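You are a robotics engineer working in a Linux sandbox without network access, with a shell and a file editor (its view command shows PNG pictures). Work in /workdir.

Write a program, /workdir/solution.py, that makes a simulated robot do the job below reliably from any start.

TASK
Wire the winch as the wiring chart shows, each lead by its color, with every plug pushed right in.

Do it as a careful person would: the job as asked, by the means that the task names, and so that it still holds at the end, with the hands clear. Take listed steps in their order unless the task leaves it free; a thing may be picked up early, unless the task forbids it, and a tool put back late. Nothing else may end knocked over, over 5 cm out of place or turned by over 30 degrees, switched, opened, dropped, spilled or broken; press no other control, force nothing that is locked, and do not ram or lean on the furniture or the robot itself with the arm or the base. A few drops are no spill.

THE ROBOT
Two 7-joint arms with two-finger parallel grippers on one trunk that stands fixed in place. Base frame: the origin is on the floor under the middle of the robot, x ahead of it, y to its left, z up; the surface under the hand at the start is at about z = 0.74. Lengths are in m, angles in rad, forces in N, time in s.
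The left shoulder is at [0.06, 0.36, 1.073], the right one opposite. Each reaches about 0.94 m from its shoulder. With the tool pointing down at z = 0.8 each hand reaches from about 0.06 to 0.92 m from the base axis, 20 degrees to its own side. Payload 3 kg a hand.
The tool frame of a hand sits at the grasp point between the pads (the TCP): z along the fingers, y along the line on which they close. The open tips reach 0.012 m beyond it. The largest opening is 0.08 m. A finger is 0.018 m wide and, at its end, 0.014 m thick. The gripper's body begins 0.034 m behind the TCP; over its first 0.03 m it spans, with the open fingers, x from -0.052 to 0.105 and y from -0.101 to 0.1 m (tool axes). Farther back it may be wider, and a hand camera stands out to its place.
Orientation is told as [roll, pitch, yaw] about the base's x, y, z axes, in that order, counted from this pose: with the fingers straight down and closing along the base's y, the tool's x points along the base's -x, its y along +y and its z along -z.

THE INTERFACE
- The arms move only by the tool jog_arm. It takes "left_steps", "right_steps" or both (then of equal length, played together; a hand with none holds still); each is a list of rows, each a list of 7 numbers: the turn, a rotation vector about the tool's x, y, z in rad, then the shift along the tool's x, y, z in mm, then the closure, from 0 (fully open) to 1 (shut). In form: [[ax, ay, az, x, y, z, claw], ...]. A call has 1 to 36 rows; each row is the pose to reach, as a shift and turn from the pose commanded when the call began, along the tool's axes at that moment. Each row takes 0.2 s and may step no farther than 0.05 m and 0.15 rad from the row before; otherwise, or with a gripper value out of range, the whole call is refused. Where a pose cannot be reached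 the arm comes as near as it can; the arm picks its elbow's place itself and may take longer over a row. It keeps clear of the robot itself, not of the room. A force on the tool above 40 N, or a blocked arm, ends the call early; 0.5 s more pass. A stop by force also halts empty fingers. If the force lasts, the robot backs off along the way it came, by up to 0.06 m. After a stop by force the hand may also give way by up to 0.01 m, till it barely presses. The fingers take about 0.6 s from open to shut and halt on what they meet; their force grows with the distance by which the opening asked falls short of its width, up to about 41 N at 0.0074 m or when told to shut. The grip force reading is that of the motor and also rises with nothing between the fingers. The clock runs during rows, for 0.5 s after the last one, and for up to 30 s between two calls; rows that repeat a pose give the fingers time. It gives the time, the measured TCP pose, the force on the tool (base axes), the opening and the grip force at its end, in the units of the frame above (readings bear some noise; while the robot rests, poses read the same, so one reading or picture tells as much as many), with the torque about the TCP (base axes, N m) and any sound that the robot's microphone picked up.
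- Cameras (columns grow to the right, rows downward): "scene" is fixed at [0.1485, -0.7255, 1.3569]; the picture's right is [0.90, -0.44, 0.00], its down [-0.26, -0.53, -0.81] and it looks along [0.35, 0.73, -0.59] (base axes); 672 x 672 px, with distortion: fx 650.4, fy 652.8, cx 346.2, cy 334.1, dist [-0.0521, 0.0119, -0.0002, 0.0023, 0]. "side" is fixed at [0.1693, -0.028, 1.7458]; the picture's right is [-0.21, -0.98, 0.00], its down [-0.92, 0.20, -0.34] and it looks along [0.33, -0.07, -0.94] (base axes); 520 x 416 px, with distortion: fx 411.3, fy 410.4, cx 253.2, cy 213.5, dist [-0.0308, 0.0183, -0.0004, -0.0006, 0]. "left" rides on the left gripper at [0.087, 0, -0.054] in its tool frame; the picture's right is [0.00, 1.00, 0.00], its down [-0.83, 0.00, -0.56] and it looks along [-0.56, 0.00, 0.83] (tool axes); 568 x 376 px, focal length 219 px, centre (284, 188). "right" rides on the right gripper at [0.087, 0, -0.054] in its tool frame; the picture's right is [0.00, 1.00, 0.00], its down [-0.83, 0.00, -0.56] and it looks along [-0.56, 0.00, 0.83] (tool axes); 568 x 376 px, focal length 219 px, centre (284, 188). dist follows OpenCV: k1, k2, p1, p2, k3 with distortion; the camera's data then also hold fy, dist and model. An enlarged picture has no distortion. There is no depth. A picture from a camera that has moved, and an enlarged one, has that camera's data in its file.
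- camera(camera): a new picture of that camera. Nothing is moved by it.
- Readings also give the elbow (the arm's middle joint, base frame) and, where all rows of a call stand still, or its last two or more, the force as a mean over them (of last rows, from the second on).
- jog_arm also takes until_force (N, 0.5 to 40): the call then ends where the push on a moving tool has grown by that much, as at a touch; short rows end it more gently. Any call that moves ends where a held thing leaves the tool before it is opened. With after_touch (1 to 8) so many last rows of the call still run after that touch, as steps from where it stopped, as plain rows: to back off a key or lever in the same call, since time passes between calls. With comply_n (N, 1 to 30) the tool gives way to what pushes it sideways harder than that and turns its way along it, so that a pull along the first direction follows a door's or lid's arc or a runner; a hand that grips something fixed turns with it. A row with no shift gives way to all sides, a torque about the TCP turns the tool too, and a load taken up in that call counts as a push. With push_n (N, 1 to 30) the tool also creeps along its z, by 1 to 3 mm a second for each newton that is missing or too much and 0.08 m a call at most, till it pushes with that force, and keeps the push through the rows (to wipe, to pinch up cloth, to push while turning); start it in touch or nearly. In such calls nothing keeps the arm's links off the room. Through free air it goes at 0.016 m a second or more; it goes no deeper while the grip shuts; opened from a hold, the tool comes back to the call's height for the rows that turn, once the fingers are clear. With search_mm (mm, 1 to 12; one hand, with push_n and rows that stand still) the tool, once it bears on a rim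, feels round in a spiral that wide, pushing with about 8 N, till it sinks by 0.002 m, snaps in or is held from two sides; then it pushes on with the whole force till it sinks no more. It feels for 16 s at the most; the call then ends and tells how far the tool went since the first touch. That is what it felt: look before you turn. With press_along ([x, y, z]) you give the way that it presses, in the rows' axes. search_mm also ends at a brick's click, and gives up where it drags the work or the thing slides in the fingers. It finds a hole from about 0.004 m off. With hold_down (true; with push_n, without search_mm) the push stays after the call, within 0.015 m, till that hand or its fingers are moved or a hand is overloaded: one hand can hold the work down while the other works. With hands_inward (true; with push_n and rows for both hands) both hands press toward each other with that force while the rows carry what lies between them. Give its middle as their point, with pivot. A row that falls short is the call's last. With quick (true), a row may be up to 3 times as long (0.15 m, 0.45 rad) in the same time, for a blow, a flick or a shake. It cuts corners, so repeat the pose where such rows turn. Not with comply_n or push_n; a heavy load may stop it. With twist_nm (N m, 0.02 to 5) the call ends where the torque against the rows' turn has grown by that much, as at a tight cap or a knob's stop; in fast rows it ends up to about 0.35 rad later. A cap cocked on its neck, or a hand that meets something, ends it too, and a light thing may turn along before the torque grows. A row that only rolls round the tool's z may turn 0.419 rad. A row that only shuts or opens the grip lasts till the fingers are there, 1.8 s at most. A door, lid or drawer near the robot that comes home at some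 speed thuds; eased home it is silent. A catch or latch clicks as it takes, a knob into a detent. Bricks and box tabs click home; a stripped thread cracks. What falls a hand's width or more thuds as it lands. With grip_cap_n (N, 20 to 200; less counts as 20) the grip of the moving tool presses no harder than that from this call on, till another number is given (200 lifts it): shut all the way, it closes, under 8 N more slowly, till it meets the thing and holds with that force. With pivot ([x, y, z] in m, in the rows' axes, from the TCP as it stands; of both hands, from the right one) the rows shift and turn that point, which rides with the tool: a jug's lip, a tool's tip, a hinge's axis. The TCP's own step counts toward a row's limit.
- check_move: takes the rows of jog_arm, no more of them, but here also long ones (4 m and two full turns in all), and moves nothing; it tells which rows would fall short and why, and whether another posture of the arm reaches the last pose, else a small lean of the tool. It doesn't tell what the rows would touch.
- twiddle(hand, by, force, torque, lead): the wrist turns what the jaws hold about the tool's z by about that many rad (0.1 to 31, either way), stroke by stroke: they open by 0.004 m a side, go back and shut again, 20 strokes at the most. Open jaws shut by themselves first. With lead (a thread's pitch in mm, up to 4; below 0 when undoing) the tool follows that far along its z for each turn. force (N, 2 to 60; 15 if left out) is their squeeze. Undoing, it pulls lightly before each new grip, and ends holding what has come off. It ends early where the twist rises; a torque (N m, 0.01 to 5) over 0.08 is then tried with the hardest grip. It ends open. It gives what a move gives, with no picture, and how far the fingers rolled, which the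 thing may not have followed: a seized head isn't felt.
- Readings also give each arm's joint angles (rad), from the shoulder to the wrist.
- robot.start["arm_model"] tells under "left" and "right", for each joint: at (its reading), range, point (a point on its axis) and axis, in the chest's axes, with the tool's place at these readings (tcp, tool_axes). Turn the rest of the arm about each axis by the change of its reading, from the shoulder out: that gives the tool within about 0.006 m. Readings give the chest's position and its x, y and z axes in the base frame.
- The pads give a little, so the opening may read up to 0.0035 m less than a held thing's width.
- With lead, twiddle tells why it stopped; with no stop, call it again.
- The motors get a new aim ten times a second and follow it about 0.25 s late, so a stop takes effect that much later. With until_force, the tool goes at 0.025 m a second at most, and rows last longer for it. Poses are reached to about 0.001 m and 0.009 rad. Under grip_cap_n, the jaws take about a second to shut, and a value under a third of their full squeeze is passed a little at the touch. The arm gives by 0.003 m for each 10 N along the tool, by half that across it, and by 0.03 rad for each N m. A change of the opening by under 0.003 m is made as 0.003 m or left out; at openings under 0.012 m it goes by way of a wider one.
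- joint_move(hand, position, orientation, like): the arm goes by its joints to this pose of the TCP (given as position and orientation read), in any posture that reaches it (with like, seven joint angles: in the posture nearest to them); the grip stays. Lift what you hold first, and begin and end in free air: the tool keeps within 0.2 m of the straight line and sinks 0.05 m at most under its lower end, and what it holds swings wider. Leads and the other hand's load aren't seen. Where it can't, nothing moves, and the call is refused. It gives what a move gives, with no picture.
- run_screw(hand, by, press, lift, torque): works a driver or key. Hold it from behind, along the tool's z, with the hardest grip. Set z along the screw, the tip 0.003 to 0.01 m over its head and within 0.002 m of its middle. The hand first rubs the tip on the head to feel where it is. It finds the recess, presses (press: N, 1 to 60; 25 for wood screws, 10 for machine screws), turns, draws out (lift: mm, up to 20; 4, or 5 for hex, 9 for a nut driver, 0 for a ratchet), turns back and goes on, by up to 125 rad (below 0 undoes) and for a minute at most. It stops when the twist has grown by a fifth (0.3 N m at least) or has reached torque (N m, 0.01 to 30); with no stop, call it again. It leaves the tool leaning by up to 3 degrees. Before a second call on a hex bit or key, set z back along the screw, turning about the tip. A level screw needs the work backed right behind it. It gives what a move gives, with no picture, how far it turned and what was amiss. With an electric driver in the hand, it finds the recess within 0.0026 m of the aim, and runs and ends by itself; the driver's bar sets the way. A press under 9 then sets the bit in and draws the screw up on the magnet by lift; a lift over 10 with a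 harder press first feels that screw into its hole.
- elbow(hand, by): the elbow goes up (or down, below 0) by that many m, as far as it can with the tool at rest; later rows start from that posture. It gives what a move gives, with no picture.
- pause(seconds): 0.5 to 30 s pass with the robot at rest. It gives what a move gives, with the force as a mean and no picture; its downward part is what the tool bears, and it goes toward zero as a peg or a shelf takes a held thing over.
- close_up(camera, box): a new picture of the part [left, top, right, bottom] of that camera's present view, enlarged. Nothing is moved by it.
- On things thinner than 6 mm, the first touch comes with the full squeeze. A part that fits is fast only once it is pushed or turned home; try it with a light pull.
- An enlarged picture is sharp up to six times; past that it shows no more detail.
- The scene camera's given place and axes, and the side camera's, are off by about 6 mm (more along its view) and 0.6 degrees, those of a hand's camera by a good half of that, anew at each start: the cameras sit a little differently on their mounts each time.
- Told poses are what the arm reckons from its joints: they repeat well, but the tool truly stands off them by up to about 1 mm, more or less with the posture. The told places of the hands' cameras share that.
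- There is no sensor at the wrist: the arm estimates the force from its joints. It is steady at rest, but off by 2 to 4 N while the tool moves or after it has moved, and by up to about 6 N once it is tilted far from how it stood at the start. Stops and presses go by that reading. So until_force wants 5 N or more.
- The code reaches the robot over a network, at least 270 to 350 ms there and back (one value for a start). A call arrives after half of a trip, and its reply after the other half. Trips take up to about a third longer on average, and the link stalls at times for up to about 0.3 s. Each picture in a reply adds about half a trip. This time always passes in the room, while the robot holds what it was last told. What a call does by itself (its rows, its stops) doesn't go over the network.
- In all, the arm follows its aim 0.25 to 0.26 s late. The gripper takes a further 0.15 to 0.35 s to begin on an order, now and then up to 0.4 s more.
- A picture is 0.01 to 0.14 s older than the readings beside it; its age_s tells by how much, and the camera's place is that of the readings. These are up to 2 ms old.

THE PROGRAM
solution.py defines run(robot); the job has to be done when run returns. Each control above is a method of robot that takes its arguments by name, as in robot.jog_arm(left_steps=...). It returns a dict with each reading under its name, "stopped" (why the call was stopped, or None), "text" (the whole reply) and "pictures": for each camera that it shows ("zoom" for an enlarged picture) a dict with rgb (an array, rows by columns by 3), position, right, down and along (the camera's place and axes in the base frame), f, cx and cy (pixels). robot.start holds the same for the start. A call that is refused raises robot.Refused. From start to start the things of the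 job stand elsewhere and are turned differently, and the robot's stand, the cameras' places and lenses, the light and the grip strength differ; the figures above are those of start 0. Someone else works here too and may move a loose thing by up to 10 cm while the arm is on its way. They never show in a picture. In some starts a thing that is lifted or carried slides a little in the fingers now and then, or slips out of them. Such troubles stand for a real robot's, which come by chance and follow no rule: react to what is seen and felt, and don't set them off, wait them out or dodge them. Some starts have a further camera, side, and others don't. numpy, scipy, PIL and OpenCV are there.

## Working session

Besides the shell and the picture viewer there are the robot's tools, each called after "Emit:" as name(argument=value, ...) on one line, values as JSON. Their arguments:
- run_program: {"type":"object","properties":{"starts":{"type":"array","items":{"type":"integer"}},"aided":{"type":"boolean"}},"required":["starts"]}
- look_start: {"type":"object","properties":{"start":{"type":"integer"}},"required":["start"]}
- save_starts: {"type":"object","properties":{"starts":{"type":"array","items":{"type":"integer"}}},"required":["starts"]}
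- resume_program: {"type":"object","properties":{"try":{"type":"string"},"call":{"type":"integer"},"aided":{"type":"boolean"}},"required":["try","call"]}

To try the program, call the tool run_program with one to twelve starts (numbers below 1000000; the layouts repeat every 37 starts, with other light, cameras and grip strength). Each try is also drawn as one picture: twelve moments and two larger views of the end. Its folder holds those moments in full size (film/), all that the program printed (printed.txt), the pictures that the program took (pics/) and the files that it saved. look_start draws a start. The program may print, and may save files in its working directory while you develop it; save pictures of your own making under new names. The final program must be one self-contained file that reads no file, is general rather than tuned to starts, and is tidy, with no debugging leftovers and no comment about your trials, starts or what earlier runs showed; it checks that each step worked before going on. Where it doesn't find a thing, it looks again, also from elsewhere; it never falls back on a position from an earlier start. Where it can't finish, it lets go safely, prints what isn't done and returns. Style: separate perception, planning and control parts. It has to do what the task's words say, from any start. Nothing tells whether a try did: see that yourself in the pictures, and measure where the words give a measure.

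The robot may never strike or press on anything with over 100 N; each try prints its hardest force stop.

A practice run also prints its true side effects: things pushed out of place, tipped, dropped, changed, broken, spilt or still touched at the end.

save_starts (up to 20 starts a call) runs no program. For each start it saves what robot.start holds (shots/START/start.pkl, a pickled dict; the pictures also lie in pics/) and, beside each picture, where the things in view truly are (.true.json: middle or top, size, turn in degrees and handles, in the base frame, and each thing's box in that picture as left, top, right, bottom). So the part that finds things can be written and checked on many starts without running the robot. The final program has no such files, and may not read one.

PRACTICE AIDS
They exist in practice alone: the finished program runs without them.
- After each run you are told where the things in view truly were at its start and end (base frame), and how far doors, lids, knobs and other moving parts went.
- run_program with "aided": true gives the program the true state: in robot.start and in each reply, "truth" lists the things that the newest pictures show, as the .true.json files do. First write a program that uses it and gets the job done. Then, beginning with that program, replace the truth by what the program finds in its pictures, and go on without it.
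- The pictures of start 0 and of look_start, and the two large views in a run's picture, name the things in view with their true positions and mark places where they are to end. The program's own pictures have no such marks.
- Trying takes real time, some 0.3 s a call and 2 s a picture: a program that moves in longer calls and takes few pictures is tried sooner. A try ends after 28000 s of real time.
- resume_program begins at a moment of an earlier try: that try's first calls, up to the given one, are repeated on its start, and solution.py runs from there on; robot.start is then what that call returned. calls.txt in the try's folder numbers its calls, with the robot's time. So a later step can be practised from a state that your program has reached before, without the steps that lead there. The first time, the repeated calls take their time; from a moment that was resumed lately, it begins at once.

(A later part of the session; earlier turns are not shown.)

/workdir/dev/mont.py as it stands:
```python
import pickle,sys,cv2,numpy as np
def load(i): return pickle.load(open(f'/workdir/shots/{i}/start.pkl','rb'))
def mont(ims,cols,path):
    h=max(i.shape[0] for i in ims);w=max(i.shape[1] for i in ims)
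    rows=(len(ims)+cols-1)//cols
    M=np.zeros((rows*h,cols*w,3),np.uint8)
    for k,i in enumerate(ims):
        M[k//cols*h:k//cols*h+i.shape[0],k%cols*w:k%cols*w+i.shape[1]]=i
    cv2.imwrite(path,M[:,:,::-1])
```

View /workdir/v/a.png

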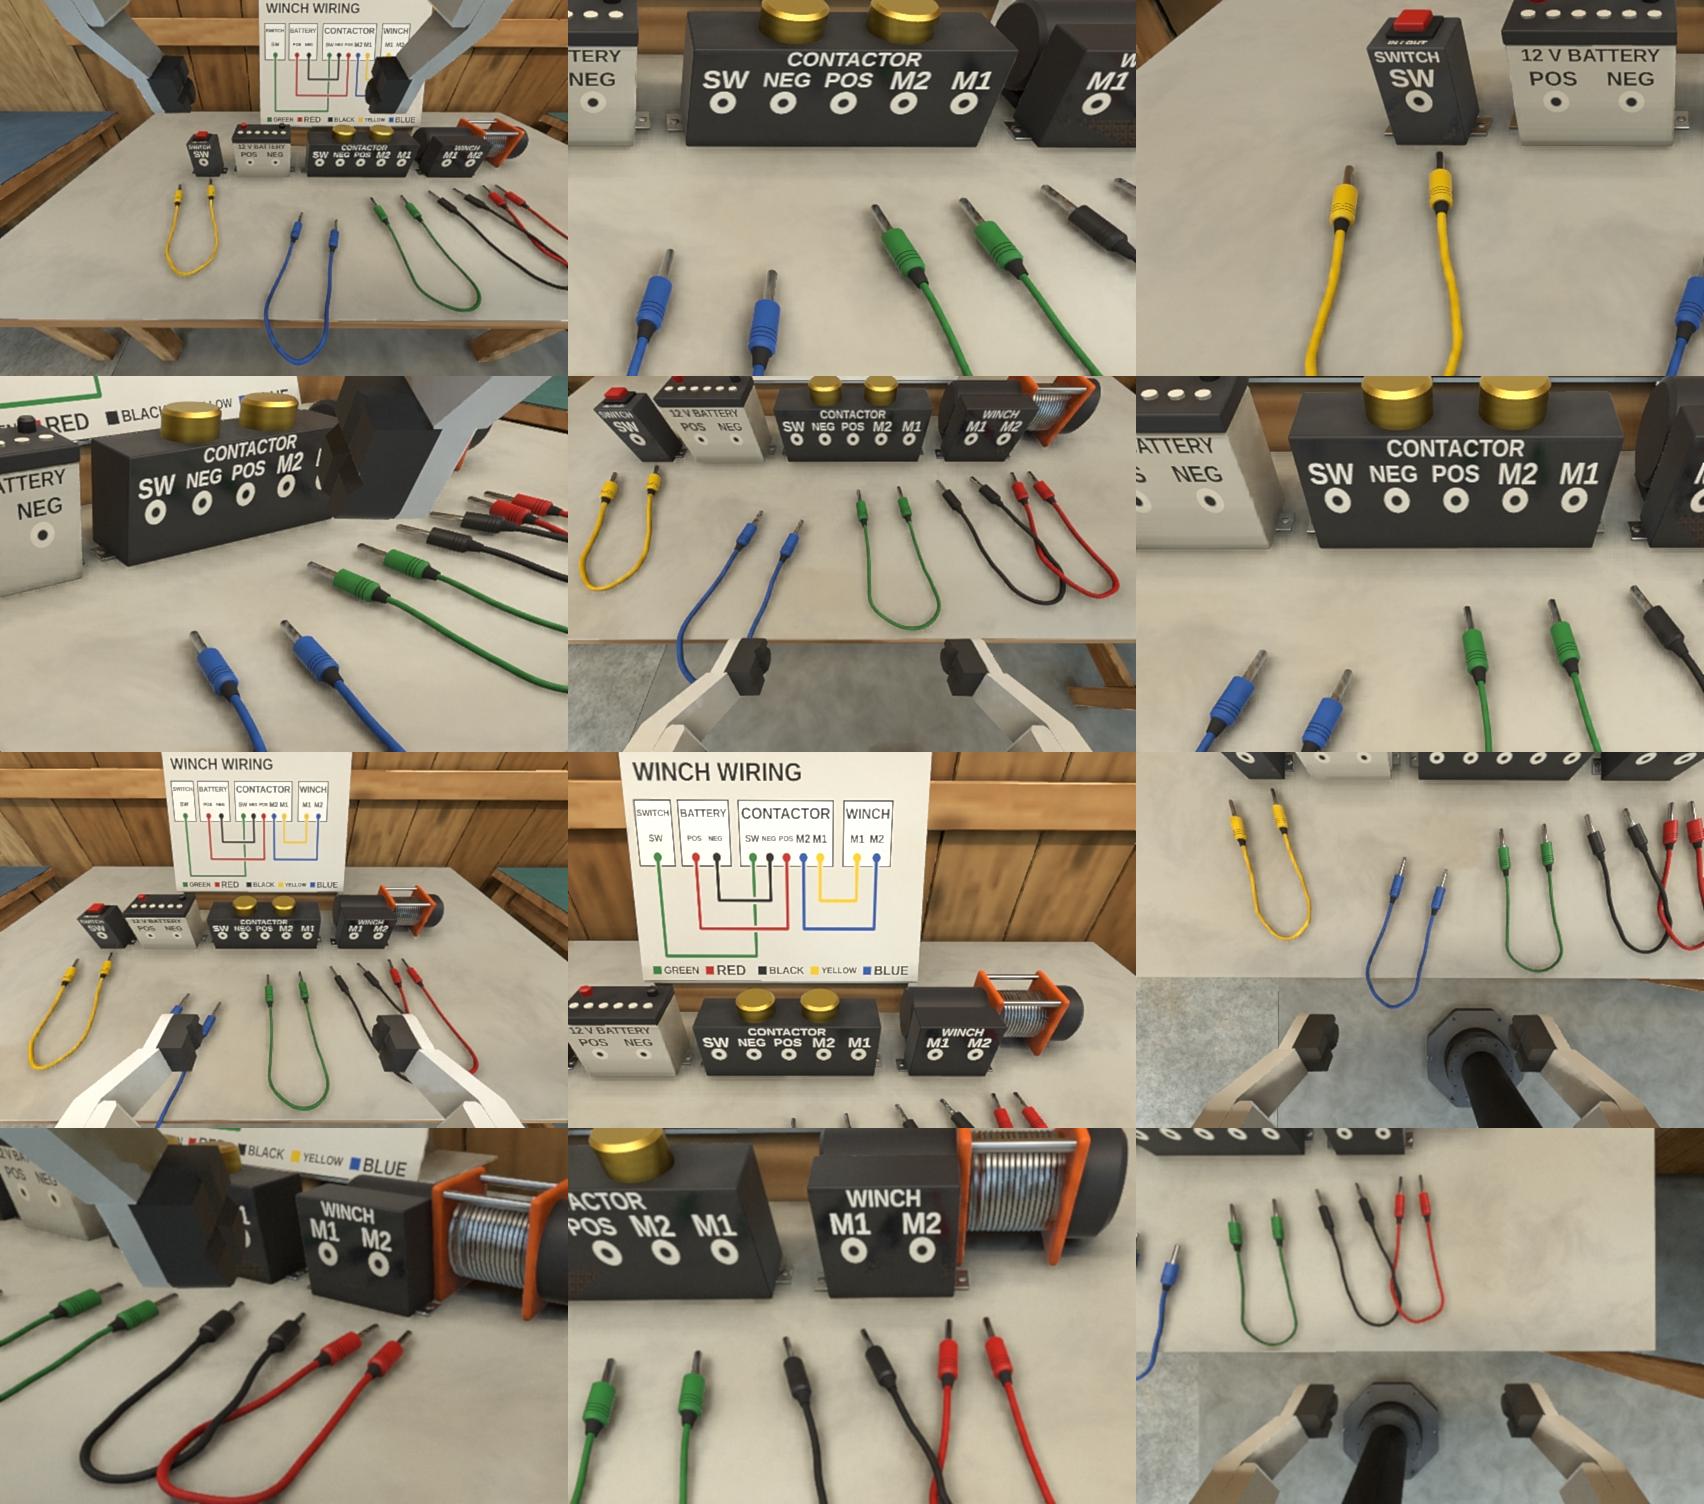

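```bash
cd /workdir/dev; cat > t1.py <<'E'
import numpy as np,cv2,pickle,sys,time
from scipy.optimize import least_squares
from scipy.spatial.transform import Rotation as Rot
from scipy import ndimage as ndi
from mont import mont
np.set_printoptions(precision=4,suppress=True,linewidth=200)
UP=np.array([0,0,1.])
class View:
    def __init__(s,p):
        s.rgb=p['rgb'];s.hand=p['hand'];s.p0=np.array(p['position']);s.A0=np.array([p['right'],p['down'],p['along']]).T
        s.f=p['f'];s.c=np.array([p['cx'],p['cy']]);s.mount(np.zeros(6))
    def mount(s,m):
        s.p=s.p0+s.A0@m[:3];s.A=s.A0@Rot.from_rotvec(m[3:]).as_matrix()
    def project(s,X):
        d=(np.asarray(X)-s.p)@s.A
        return s.c+s.f*d[...,:2]/np.maximum(d[...,2:],1e-4)
    def ray(s,u):
        d=np.concatenate([(np.asarray(u)-s.c)/s.f,np.ones(np.shape(u)[:-1]+(1,))],-1)@s.A.T
        return d/np.linalg.norm(d,axis=-1,keepdims=True)
    def at_height(s,u,z):
        d=s.ray(u);return s.p+d*(z-s.p[2])/d[...,2:]
    def sample(s,im,X):
        u=(s.project(X)-0.5).astype(np.float32)
        return cv2.remap(im,u[...,0],u[...,1],cv2.INTER_LINEAR,borderMode=cv2.BORDER_CONSTANT,borderValue=(np.nan,)*3)
def grid(o,a,b,na,nb):
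    return o+np.arange(-na,na+1)[:,None,None]*a+np.arange(-nb,nb+1)[None,:,None]*b
def ring_score(g,res):
    n=int(np.ceil(0.0085/res));yy,xx=np.mgrid[-n:n+1,-n:n+1]*res;r=np.hypot(xx,yy)
    m=(r<=0.0082).astype(np.float32);m/=m.sum()
    t=np.clip((0.0033-r)/0.002+0.5,0,1);t=((t-(t*m).sum())*m);t=(t/np.sqrt((t*t/np.maximum(m,1e-9)).sum())).astype(np.float32)
    bad=cv2.filter2D(np.isnan(g).astype(np.float32),-1,m)>1e-4;g=np.nan_to_num(g)
    mu=cv2.filter2D(g,-1,m);var=cv2.filter2D(g*g,-1,m)-mu*mu
    s=-cv2.filter2D(g,-1,t)/np.sqrt(np.maximum(var,0)+8**2)
    s[bad]=0;return s
def candidates(v):
    g=v.rgb.astype(np.float32).mean(2);out=[]
    for x in np.arange(0.55,0.92,0.03):
        G=grid(np.array([x,v.p[1],0.782]),UP*0.001,np.array([0,0.001,0]),35,500)
        s=ring_score(v.sample(g,G),0.001)
        for i,j in zip(*np.nonzero((s==cv2.dilate(s,np.ones((9,9))))&(s>0.6))):
            P=v.at_height(v.project(G[i,j]),0.782)
            if abs(P[0]-x)<0.02: out.append((*P,s[i,j]))
    return np.array(out).reshape(-1,4)
def spot(v,X,reach):
    res=0.0004;n=int((reach+0.009)/res)
    G=grid(X,UP*res,np.array([0,res,0]),n,n);s=ring_score(v.sample(v.rgb.astype(np.float32).mean(2),G),res)
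    s[np.linalg.norm(G-X,axis=2)>reach]=0
    i,j=np.unravel_index(s.argmax(),s.shape)
    if s[i,j]<0.7:return None
    f=lambda a,b,c:0.5*(a-c)/(a-2*b+c)
    return v.project(G[i,j]+res*np.array([0,f(*s[i,j-1:j+2]),f(*s[i-1:i+2,j])])),s[i,j]
if __name__=='__main__':
  for st in [0,1,3,7,20,21]:
    d=f'/workdir/runs/007_start{st}/'
    V={f'{h}_{n}':View(pickle.load(open(d+f'{h}_{n}.pkl','rb'))) for h in('left','right') for n in['n0','n1','n2','n3','f0','f1','f2','f3','f4']}
    t=time.time()
    C=np.vstack([candidates(V[k]) for k in V if k[-2:] in('n1','n2')])
    print('start',st,time.time()-t)
    if st==1:print(C[np.argsort(-C[:,1])])
    x=max(C[:,0],key=lambda x:(C[np.abs(C[:,0]-x)<0.008,3]**4).sum())
    D=C[np.abs(C[:,0]-x)<0.012];S=[]
    for c in D[np.argsort(-D[:,3])]:
        if all(abs(c[1]-s[1])>0.02 for s in S):S.append(c)
    S=np.array(sorted(S,key=lambda s:-s[1]));print(len(S),'scores',S[:,3].round(2),'others',np.sort(C[np.abs(C[:,0]-x)>=0.012,3])[::-1][:5].round(2))
    S=S[:,:3]
    for use in (['n1','n2','n3','f1','f3'],['n1','n2','f1'],['n0','n1','n2','n3','f0','f1','f2','f3','f4']):
        for v in V.values():v.mount(np.zeros(6))
        obs=[(k,i,r[0]) for k,v in V.items() if k[-2:] in use for i,X in enumerate(S) for r in[spot(v,X,0.013)] if r]
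        def res(z):
            P=z[12:].reshape(-1,3)
            for k,v in V.items():v.mount(z[:6] if v.hand=='left' else z[6:12])
            e=[(V[k].project(P[i])-u)/V[k].f*np.linalg.norm(P[i]-V[k].p)/0.0005 for k,i,u in obs]
            return np.r_[np.ravel(e),z[:12]/np.tile([0.003]*3+[0.006]*3,2),(P-S).ravel()/0.01]
        t=time.time()
        r=least_squares(res,np.r_[np.zeros(12),S.ravel()],loss='soft_l1',x_scale=0.001)
        e=r.fun[:2*len(obs)]*0.5;P=r.x[12:].reshape(-1,3)
        print(' ',len(obs),'rms mm %.2f max %.2f'%(e.std(),np.abs(e).max()),'mount',(r.x[:12]*1000).round(1),'t %.1f'%(time.time()-t))
        print('    x',P[:,0]);print('    y',P[:,1]-P[4,1],P[4,1].round(4));print('    z',P[:,2])
E
python t1.py
```

```text
start 0 0.8679757118225098
10 scores [0.96 0.96 0.96 0.96 0.96 0.96 0.94 0.96 0.94 0.95] others []
  33 rms mm 0.07 max 0.25 mount [ 1.1 -0.   1.2  3.1  3.4  0.2  1.2 -0.3 -3.6  2.2  3.6  3.6] t 0.2
    x [0.6403 0.6402 0.6401 0.6402 0.6401 0.6401 0.6401 0.64   0.6399 0.6399]
    y [ 0.2996  0.1977  0.1419  0.045   0.     -0.0449 -0.0899 -0.135  -0.2341 -0.2862] -0.0048
    z [0.7833 0.7834 0.7835 0.7834 0.7834 0.7831 0.783  0.7828 0.7825 0.7823]
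  20 rms mm 0.02 max 0.05 mount [ 1.9 -0.5  0.6  0.8  2.1  2.   1.9 -1.3 -0.1  1.   2.8  1.8] t 0.1
    x [0.6412 0.6411 0.641  0.6409 0.6411 0.641  0.6411 0.6411 0.6419 0.642 ]
    y [ 0.3006  0.1983  0.142   0.0446  0.     -0.0447 -0.0894 -0.1342 -0.233  -0.285 ] -0.0055
    z [0.7828 0.7825 0.7824 0.7822 0.7818 0.7818 0.7816 0.7814 0.7804 0.7801]
  89 rms mm 0.16 max 0.53 mount [ 1.3  0.5  1.6  4.7  2.8  1.   1.1 -0.2 -3.1  2.4  4.3  1.6] t 0.5
    x [0.6403 0.6401 0.6401 0.6401 0.6401 0.6402 0.6402 0.6401 0.6402 0.6402]
    y [ 0.2995  0.1977  0.1418  0.045   0.     -0.0449 -0.09   -0.135  -0.2341 -0.2861] -0.0047
    z [0.7833 0.7832 0.7831 0.783  0.7829 0.7828 0.7827 0.7826 0.7823 0.7822]
start 1 0.8538172245025635
[[ 0.8028  0.5006  0.782   0.9529]
 [ 0.8024  0.5006  0.782   0.9088]
 [ 0.7327  0.4663  0.782   0.6291]
 [ 0.8024  0.3959  0.782   0.9136]
 [ 0.8028  0.3954  0.782   0.9313]
 [ 0.8011  0.3386  0.782   0.9327]
 [ 0.8011  0.3386  0.782   0.9331]
 [ 0.8024  0.3383  0.782   0.9067]
 [ 0.8009  0.3382  0.782   0.9077]
 [ 0.8011  0.239   0.782   0.9632]
 [ 0.8009  0.2388  0.782   0.9267]
 [ 0.6243  0.2346  0.782   0.6242]
 [ 0.8009  0.1928  0.782   0.9269]
 [ 0.8011  0.1928  0.782   0.956 ]
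 [ 0.7931  0.1525  0.782   0.948 ]
 [ 0.8009  0.1469  0.782   0.9191]
 [ 0.8011  0.1465  0.782   0.9441]
 [ 0.7931  0.1072  0.782   0.9533]
 [ 0.7995  0.1011  0.782   0.9452]
 [ 0.825   0.077   0.782   0.6064]
 [ 0.7931  0.0618  0.782   0.9566]
 [ 0.7995  0.0551  0.782   0.9537]
 [ 0.6819  0.0479  0.782   0.6182]
 [ 0.6813  0.0472  0.782   0.609 ]
 [ 0.8267 -0.0296  0.782   0.6132]
 [ 0.7931 -0.0379  0.782   0.9441]
 [ 0.7995 -0.0462  0.782   0.9486]
 [ 0.8329 -0.0798  0.782   0.615 ]
 [ 0.7947 -0.0899  0.782   0.9346]
 [ 0.7099 -0.1208  0.782   0.6112]
 [ 0.7102 -0.1209  0.782   0.6137]]
10 scores [0.95 0.93 0.93 0.96 0.96 0.95 0.95 0.96 0.95 0.93] others [0.63 0.62 0.62 0.61 0.61]
  40 rms mm 0.12 max 0.39 mount [-2.  -3.6  1.1  5.8  1.4 -5.2  1.7 -2.7 -1.9 -1.6 -4.6  0.3] t 0.4
    x [0.7995 0.7993 0.7897 0.7897 0.7896 0.7894 0.7893 0.7893 0.7893 0.7893]
    y [ 0.3049  0.2001  0.1422  0.045   0.     -0.045  -0.09   -0.1349 -0.2337 -0.2856] 0.1947
    z [0.7752 0.7756 0.7818 0.782  0.7821 0.7823 0.7824 0.7825 0.7829 0.7829]
  26 rms mm 0.05 max 0.13 mount [-1.5 -4.5  0.2  2.9  0.9 -2.4  1.2 -1.4  0.8  2.9 -3.6  3.9] t 0.3
    x [0.7999 0.7996 0.792  0.7916 0.7914 0.7908 0.7904 0.7899 0.7891 0.7899]
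    y [ 0.3059  0.201   0.1431  0.0453  0.     -0.0452 -0.0903 -0.1353 -0.2339 -0.2854] 0.194
    z [0.7763 0.7764 0.7811 0.7812 0.7812 0.7814 0.7816 0.7818 0.7823 0.7816]
  84 rms mm 0.20 max 0.89 mount [-2.7 -3.5  1.1  5.6  3.  -4.5  1.5 -4.4 -2.  -5.5 -4.5 -1. ] t 0.9
    x [0.7922 0.7904 0.7897 0.7896 0.7895 0.7892 0.7892 0.7893 0.7895 0.7893]
    y [ 0.3016  0.1984  0.1421  0.045   0.     -0.0449 -0.0899 -0.1348 -0.2335 -0.2853] 0.1947
    z [0.7807 0.7819 0.7818 0.7821 0.7821 0.7822 0.7824 0.7824 0.7827 0.7828]
start 3 0.8602814674377441
10 scores [0.91 0.91 0.92 0.91 0.91 0.94 0.94 0.95 0.94 0.95] others [0.61 0.61 0.6 ]
  48 rms mm 0.22 max 0.77 mount [  0.4   1.7  -5.4  -0.2  -4.4   2.7  -0.3  -1.9  -5.9  -5.1   0.9 -12.9] t 0.4
    x [0.7839 0.7877 0.7888 0.789  0.7885 0.7888 0.7887 0.7885 0.7879 0.7878]
    y [ 0.2979  0.1977  0.142   0.0449  0.     -0.045  -0.09   -0.1348 -0.2334 -0.2851] 0.1943
    z [0.784  0.782  0.7814 0.7816 0.782  0.7821 0.7823 0.7825 0.7834 0.7837]
  26 rms mm 0.04 max 0.11 mount [ -0.6   1.1  -1.9  -0.1  -1.5   2.6  -1.7  -0.5  -0.6   0.8   3.8 -10.1] t 0.2
    x [0.7835 0.7835 0.7922 0.792  0.792  0.7923 0.7921 0.7919 0.7915 0.7911]
    y [ 0.2973  0.197   0.1423  0.0451  0.     -0.045  -0.09   -0.1349 -0.2335 -0.2852] 0.1944
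    z [0.7831 0.7835 0.778  0.7784 0.7785 0.7786 0.7787 0.779  0.7794 0.7797]
  100 rms mm 0.31 max 1.48 mount [ -0.6   2.9  -5.8   1.8  -2.7   3.6  -0.   -2.7  -5.8  -6.8   0.3 -13.2] t 0.5
    x [0.7882 0.7876 0.7883 0.7885 0.788  0.7888 0.7887 0.7885 0.788  0.7881]
    y [ 0.2999  0.1976  0.1419  0.0449  0.     -0.0451 -0.09   -0.1349 -0.2334 -0.285 ] 0.1944
    z [0.782  0.7824 0.782  0.782  0.7824 0.7821 0.7822 0.7825 0.7831 0.7834]
start 7 0.8544421195983887
10 scores [0.94 0.95 0.93 0.95 0.95 0.93 0.91 0.93 0.94 0.93] others [0.64 0.63 0.61 0.6 ]
  53 rms mm 0.19 max 0.56 mount [ 2.2  1.3  1.8  3.5  7.2 -3.5 -1.4 -1.6 -0.6  0.2 -1.8  1.9] t 0.3
    x [0.6898 0.6895 0.6895 0.6894 0.6893 0.6896 0.6897 0.6897 0.6898 0.6895]
    y [ 0.3001  0.1982  0.1421  0.0451  0.     -0.0448 -0.0897 -0.1348 -0.2339 -0.286 ] 0.0452
    z [0.782  0.7823 0.7823 0.7825 0.7826 0.7824 0.7822 0.7823 0.7823 0.7826]
  26 rms mm 0.04 max 0.12 mount [ 2.8  0.4  0.8 -0.3  6.1 -0.7 -1.  -1.4 -0.1  1.5 -2.3  1.9] t 0.2
    x [0.6909 0.69   0.6898 0.6891 0.6889 0.6889 0.6895 0.6895 0.6892 0.6915]
    y [ 0.3007  0.1983  0.1421  0.045   0.     -0.0449 -0.0896 -0.1345 -0.2334 -0.2857] 0.0448
    z [0.782  0.7825 0.7824 0.7826 0.7827 0.7827 0.7823 0.7823 0.7826 0.7806]
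  115 rms mm 0.32 max 1.91 mount [ 1.8  0.   2.5  0.3  8.  -3.4 -1.3 -1.9 -0.7 -0.5 -2.2  2.1] t 0.5
    x [0.6903 0.6895 0.6896 0.6898 0.6897 0.6901 0.6901 0.6901 0.6903 0.6902]
    y [ 0.2997  0.1979  0.142   0.045   0.     -0.0449 -0.0899 -0.1349 -0.2342 -0.2863] 0.0454
    z [0.7817 0.7823 0.7823 0.7824 0.7823 0.7821 0.7819 0.7819 0.7818 0.782 ]
start 20 0.8480832576751709
10 scores [0.92 0.94 0.92 0.93 0.93 0.95 0.95 0.94 0.94 0.94] others []
  36 rms mm 0.09 max 0.24 mount [-2.3  0.9  5.2 -3.4  2.6 -7.2  2.9  0.8 -2.5 -1.   1.8 -5.2] t 0.3
    x [0.6398 0.6396 0.6395 0.6391 0.6392 0.6393 0.6395 0.6396 0.6396 0.6394]
    y [ 0.2989  0.197   0.1412  0.0449  0.     -0.0449 -0.0897 -0.1346 -0.2335 -0.2854] 0.045
    z [0.7816 0.7822 0.7825 0.7833 0.7833 0.7835 0.7834 0.7835 0.7838 0.7841]
  23 rms mm 0.05 max 0.19 mount [-0.5  2.   0.4 -3.3  0.1 -6.7  3.2  0.5  0.4  0.1  1.6 -4.2] t 0.2
    x [0.6383 0.6389 0.639  0.6389 0.6384 0.6401 0.6405 0.6408 0.6409 0.6408]
    y [ 0.3024  0.1995  0.1429  0.0449  0.     -0.0432 -0.0878 -0.1324 -0.231  -0.2827] 0.0426
    z [0.784  0.7834 0.7834 0.7836 0.7842 0.7825 0.7822 0.782  0.7821 0.7823]
  87 rms mm 0.33 max 1.39 mount [-2.1  2.   4.8  0.   1.9 -8.3  3.5 -0.2 -2.6 -4.2  0.3 -5.7] t 0.4
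    x [0.6391 0.6389 0.6389 0.6392 0.6391 0.6392 0.6392 0.6394 0.6398 0.6393]
    y [ 0.2994  0.1974  0.1416  0.0449  0.     -0.0448 -0.0897 -0.1345 -0.2332 -0.2849] 0.0447
    z [0.7822 0.7827 0.783  0.7834 0.7835 0.7836 0.7838 0.7839 0.7836 0.7845]
start 21 0.8232536315917969
10 scores [0.95 0.94 0.94 0.95 0.95 0.94 0.95 0.94 0.94 0.94] others [0.6 0.6]
  61 rms mm 0.33 max 0.84 mount [ 2.3 -0.4  2.4 -3.5 -5.4 -6.7  1.8  0.1  4.7 -1.6  2.6 -2.3] t 0.3
    x [0.7378 0.7384 0.7385 0.7391 0.7394 0.7389 0.7386 0.7388 0.7396 0.7398]
    y [ 0.3003  0.1983  0.1422  0.0449  0.     -0.0451 -0.09   -0.135  -0.2336 -0.2855] 0.0951
    z [0.7807 0.781  0.7812 0.7813 0.7812 0.7817 0.7821 0.7824 0.7824 0.7825]
  29 rms mm 0.07 max 0.21 mount [ 0.   0.3  0.1 -3.5 -0.1 -7.9  0.6  0.7  1.4 -1.6  5.5 -3.4] t 0.2
    x [0.7347 0.7347 0.7352 0.7368 0.737  0.7374 0.7376 0.7381 0.7388 0.7389]
    y [ 0.2993  0.1977  0.1419  0.0449  0.     -0.045  -0.09   -0.135  -0.2341 -0.2862] 0.0959
    z [0.7829 0.7838 0.7839 0.7834 0.7836 0.7837 0.7838 0.7838 0.7841 0.7843]
  131 rms mm 0.46 max 2.32 mount [ 1.3 -0.2  1.8 -3.  -3.  -7.5  1.5 -0.2  4.6 -2.6  3.4 -1.8] t 0.6
    x [0.7379 0.7381 0.7383 0.7389 0.7391 0.7389 0.7388 0.739  0.7394 0.7397]
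    y [ 0.3004  0.1981  0.142   0.045   0.     -0.0451 -0.09   -0.1349 -0.2338 -0.2856] 0.0952
    z [0.7806 0.7812 0.7814 0.7815 0.7816 0.7819 0.7822 0.7823 0.7826 0.7827]
```

```bash
cd /workdir/dev; cat > t2.py <<'E'
from t1 import *
HUES={'red':0,'yellow':48,'green':130,'blue':218}
def colour_name(rgb):
    h,s,v=cv2.cvtColor(np.float32(rgb).reshape(1,1,3),cv2.COLOR_RGB2HSV)[0,0]
    if s*v<0.15: return 'black'
    return min(HUES,key=lambda k:abs((h-HUES[k]+180)%360-180))
def read_chart(v,along):
    rgb=v.rgb.astype(np.float32);g=rgb.min(2);share=(along-along[0])/(along[-1]-along[0])
    found=[]
    for r in (3,4,5.5,7.5):
        s=ring_score(g,0.0033/r);wide=cv2.dilate(s,np.ones((3,3)))
        P=np.argwhere((s==cv2.dilate(s,np.ones((7,7))))&(s>0.65))[:,::-1]
        for a in P:
            for b in P[(P[:,0]>a[0]+25*r)&(np.abs(P[:,1]-a[1])<0.1*(P[:,0]-a[0]))]:
                u=np.rint(a+share[:,None]*(b-a)).astype(int)
                found.append((wide[u[:,1],u[:,0]].min(),r,u))
    for score,r,u in sorted(found,key=lambda f:-f[0]):
        if score<0.5:break
        n=int(2*r);names=[]
        for x,y in u:
            paper=np.percentile(rgb[y-n:y+n+1,x-n:x+n+1].reshape(-1,3),70,axis=0)
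            names.append(colour_name(np.median(rgb[y-1:y+2,x-1:x+2].reshape(-1,3),axis=0)/paper))
        if all(names.count(c)==2 for c in names):return names,score,r
if __name__=='__main__':
  al=np.array([.295,.193,.137,.04,-.005,-.05,-.095,-.14,-.239,-.291])
  for st in [0,1,3,7,20,21]:
    d=f'/workdir/runs/007_start{st}/'
    for n in ['left_f3','right_f3','left_f2','right_f2']:
        t=time.time();r=read_chart(View(pickle.load(open(d+n+'.pkl','rb'))),al);print(st,n,r and (''.join(c[0] if c!='black' else 'k' for c in r[0]),r[1:]),'%.2f'%(time.time()-t))
E
python t2.py
python - <<'E'
import sys;sys.path.insert(0,'/workdir/dev')
from t1 import *
ims=[]
for st,n in [(1,'left_n2'),(1,'left_n1'),(1,'right_f1'),(20,'right_f1'),(0,'right_f1'),(7,'left_f1')]:
    p=pickle.load(open(f'/workdir/runs/007_start{st}/{n}.pkl','rb'));v=View(p)
    for t in p['truth']:
        if 'plug' in t['name']:
            a=np.radians(t['yaw']+90);d=np.array([np.cos(a),np.sin(a),0]);c=np.array(t['centre'])
            u=v.project(c)
            if (u>30).all() and (u<[540,346]).all():
                G=grid(c,-d*0.00025,np.cross(d,UP)*0.00025,200,70)
                ims.append(np.nan_to_num(v.sample(v.rgb.astype(np.float32),G)).astype(np.uint8))
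for n in ['a1','b1','c1']:
    p=pickle.load(open(f'/workdir/runs/006_start0/{n}.pkl','rb'));p['hand']='right';v=View(p)
    c={'a1':[0.556,-0.295,0.781],'b1':[0.556,-0.14,0.782],'c1':[0.556,0.041,0.782]}[n]
    G=grid(np.array(c),-np.array([1,0,0])*0.00025,np.array([0,-1,0])*0.00025,200,70)
    ims.append(np.nan_to_num(v.sample(v.rgb.astype(np.float32),G)).astype(np.uint8))
mont(ims,12,'/workdir/v/a.png')
E
```

```text
0 left_f3 ('grkgkrbyyb', (np.float32(0.76796967), 5.5)) 0.14
0 right_f3 ('grkgkrbyyb', (np.float32(0.77134055), 5.5)) 0.14
0 left_f2 ('grkgkrbyyb', (np.float32(0.8006673), 3)) 0.14
0 right_f2 ('grkgkrbyyb', (np.float32(0.79217887), 3)) 0.13
1 left_f3 ('grkgkrbyyb', (np.float32(0.79180783), 4)) 0.13
1 right_f3 ('grkgkrbyyb', (np.float32(0.8072646), 4)) 0.13
1 left_f2 ('grkgkrbyyb', (np.float32(0.6995747), 3)) 0.14
1 right_f2 ('grkgkrbyyb', (np.float32(0.68757915), 3)) 0.13
3 left_f3 ('grkgkrbyyb', (np.float32(0.7295704), 4)) 0.13
3 right_f3 ('grkgkrbyyb', (np.float32(0.782815), 4)) 0.13
3 left_f2 None 0.13
3 right_f2 None 0.13
7 left_f3 ('grkgkrbyyb', (np.float32(0.8021473), 4)) 0.14
7 right_f3 ('grkgkrbyyb', (np.float32(0.8045468), 4)) 0.14
7 left_f2 ('grkgkrbyyb', (np.float32(0.7518821), 3)) 0.13
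7 right_f2 ('grkgkrbyyb', (np.float32(0.7436443), 3)) 0.14
20 left_f3 ('grkgkrbyyb', (np.float32(0.76775867), 5.5)) 0.14
20 right_f3 ('grkgkrbyyb', (np.float32(0.76691335), 5.5)) 0.13
20 left_f2 ('grkgkrbyyb', (np.float32(0.77930856), 3)) 0.13
20 right_f2 ('grkgkrbyyb', (np.float32(0.7866261), 3)) 0.13
21 left_f3 ('grkgkrbyyb', (np.float32(0.8239815), 4)) 0.14
21 right_f3 ('grkgkrbyyb', (np.float32(0.80519295), 4)) 0.13
21 left_f2 ('grkgkrbyyb', (np.float32(0.71287364), 3)) 0.13
21 right_f2 ('grkgkrbyyb', (np.float32(0.70951164), 3)) 0.13
```

View /workdir/v/a.png

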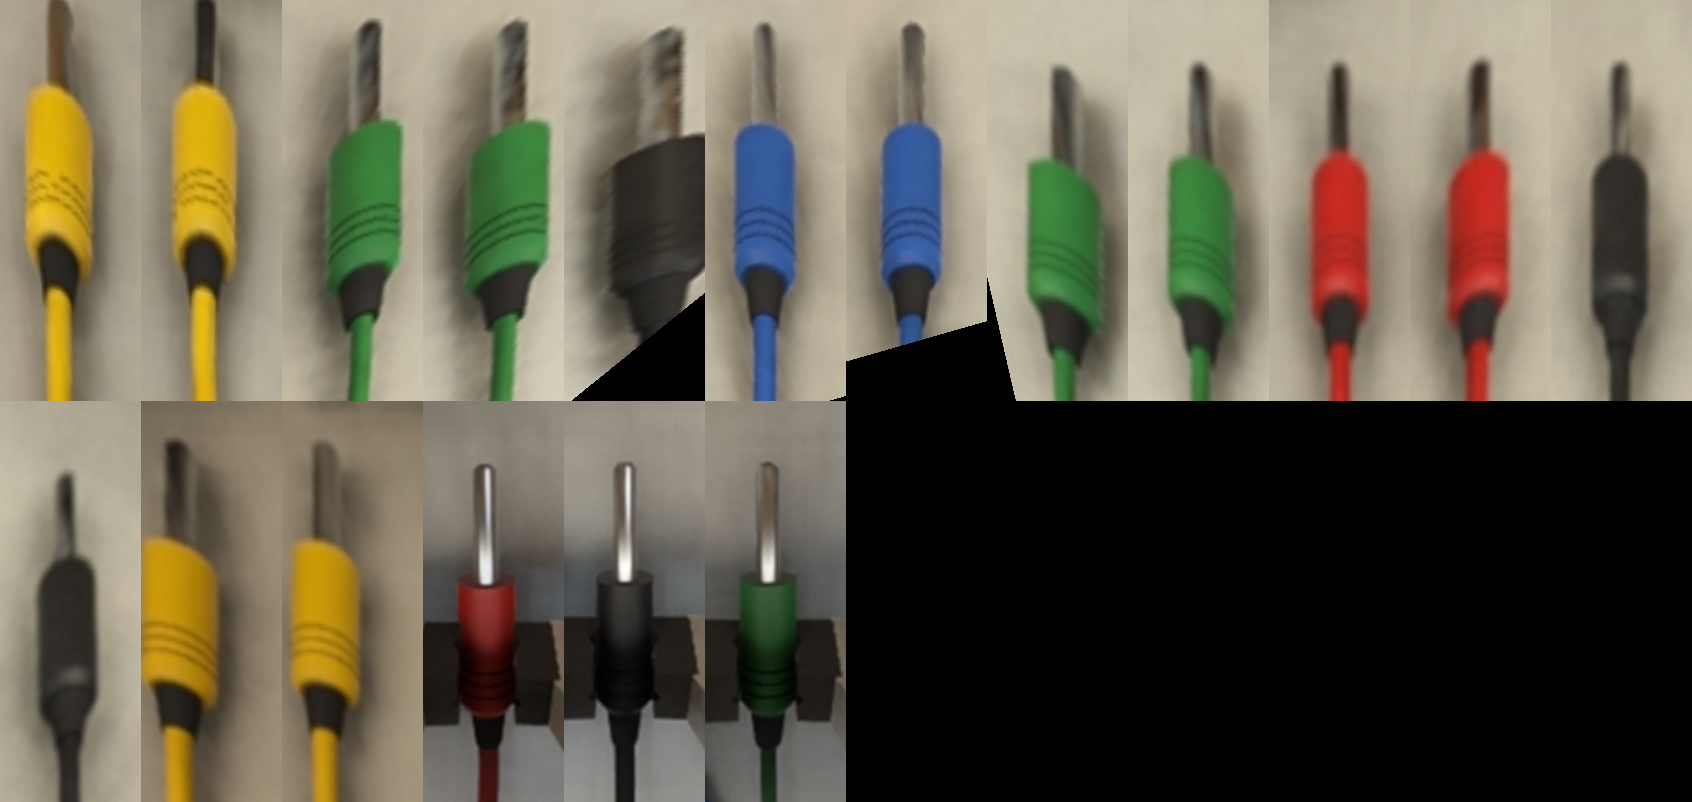

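```bash
cd /workdir/dev; cat > t3.py <<'E'
from t1 import *
from mont import load
import json
al=np.array([.295,.193,.137,.04,-.005,-.05,-.095,-.14,-.239,-.291])
out={}
for i in range(37):
    s=load(i);tot=0
    xs=np.arange(0.58,0.86,0.004);M=np.zeros((len(xs),1401))
    for h in('left','right'):
        p=dict(s['pictures'][h]);p['hand']=h;v=View(p);g=v.rgb.astype(np.float32).mean(2)
        for k,x in enumerate(xs):
            G=grid(np.array([x,0,0.782]),UP*0.001,np.array([0,0.001,0]),12,700)
            sc=ring_score(v.sample(g,G),0.001)[9:16].max(0)
            M[k]+=ndi.maximum_filter1d(np.maximum(sc,0)**3,9)
    ys=np.arange(-0.15,0.3,0.002)
    T=np.array([M[:,np.rint((y+al)*1000+700).astype(int)].sum(1) for y in ys])
    a,b=np.unravel_index(T.argmax(),T.shape)
    print(i,'%.3f %.3f %.1f'%(xs[b],ys[a],T.max()),end=' | ')
    out[i]=(round(round((xs[b]-0.64)/0.05)*0.05+0.64,3),round(round(ys[a]/0.05)*0.05,3))
print();print(out);json.dump(out,open('lay.json','w'))
E
python t3.py
```

```text
0 0.644 -0.004 5.7 | 1 0.796 0.200 6.2 | 2 0.740 0.146 12.3 | 3 0.788 0.204 5.0 | 4 0.740 0.048 7.4 | 5 0.792 0.148 7.3 | 6 0.800 0.050 8.0 | 7 0.688 0.048 3.7 | 8 0.740 0.150 8.0 | 9 0.692 0.196 12.0 | 10 0.740 0.196 10.4 | 11 0.740 0.048 13.2 | 12 0.692 0.098 7.3 | 13 0.792 0.046 7.6 | 14 0.640 0.000 10.1 | 15 0.688 0.050 8.2 | 16 0.692 -0.002 5.8 | 17 0.644 0.054 2.2 | 18 0.684 0.106 6.8 | 19 0.788 0.150 8.3 | 20 0.640 0.048 4.1 | 21 0.736 0.098 1.9 | 22 0.792 0.048 10.9 | 23 0.792 0.156 11.7 | 24 0.688 -0.004 6.7 | 25 0.692 0.098 8.8 | 26 0.684 0.104 12.9 | 27 0.788 0.048 6.3 | 28 0.688 0.004 8.2 | 29 0.640 0.102 5.3 | 30 0.788 0.048 12.2 | 31 0.692 0.052 8.4 | 32 0.688 0.100 4.2 | 33 0.740 0.098 7.2 | 34 0.788 0.000 11.6 | 35 0.688 0.054 5.5 | 36 0.636 0.100 4.4 | 
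{0: (0.64, 0.0), 1: (0.79, 0.2), 2: (0.74, 0.15), 3: (0.79, 0.2), 4: (0.74, 0.05), 5: (0.79, 0.15), 6: (0.79, 0.05), 7: (0.69, 0.05), 8: (0.74, 0.15), 9: (0.69, 0.2), 10: (0.74, 0.2), 11: (0.74, 0.05), 12: (0.69, 0.1), 13: (0.79, 0.05), 14: (0.64, 0.0), 15: (0.69, 0.05), 16: (0.69, 0.0), 17: (0.64, 0.05), 18: (0.69, 0.1), 19: (0.79, 0.15), 20: (0.64, 0.05), 21: (0.74, 0.1), 22: (0.79, 0.05), 23: (0.79, 0.15), 24: (0.69, 0.0), 25: (0.69, 0.1), 26: (0.69, 0.1), 27: (0.79, 0.05), 28: (0.69, 0.0), 29: (0.64, 0.1), 30: (0.79, 0.05), 31: (0.69, 0.05), 32: (0.69, 0.1), 33: (0.74, 0.1), 34: (0.79, 0.0), 35: (0.69, 0.05), 36: (0.64, 0.1)}
```

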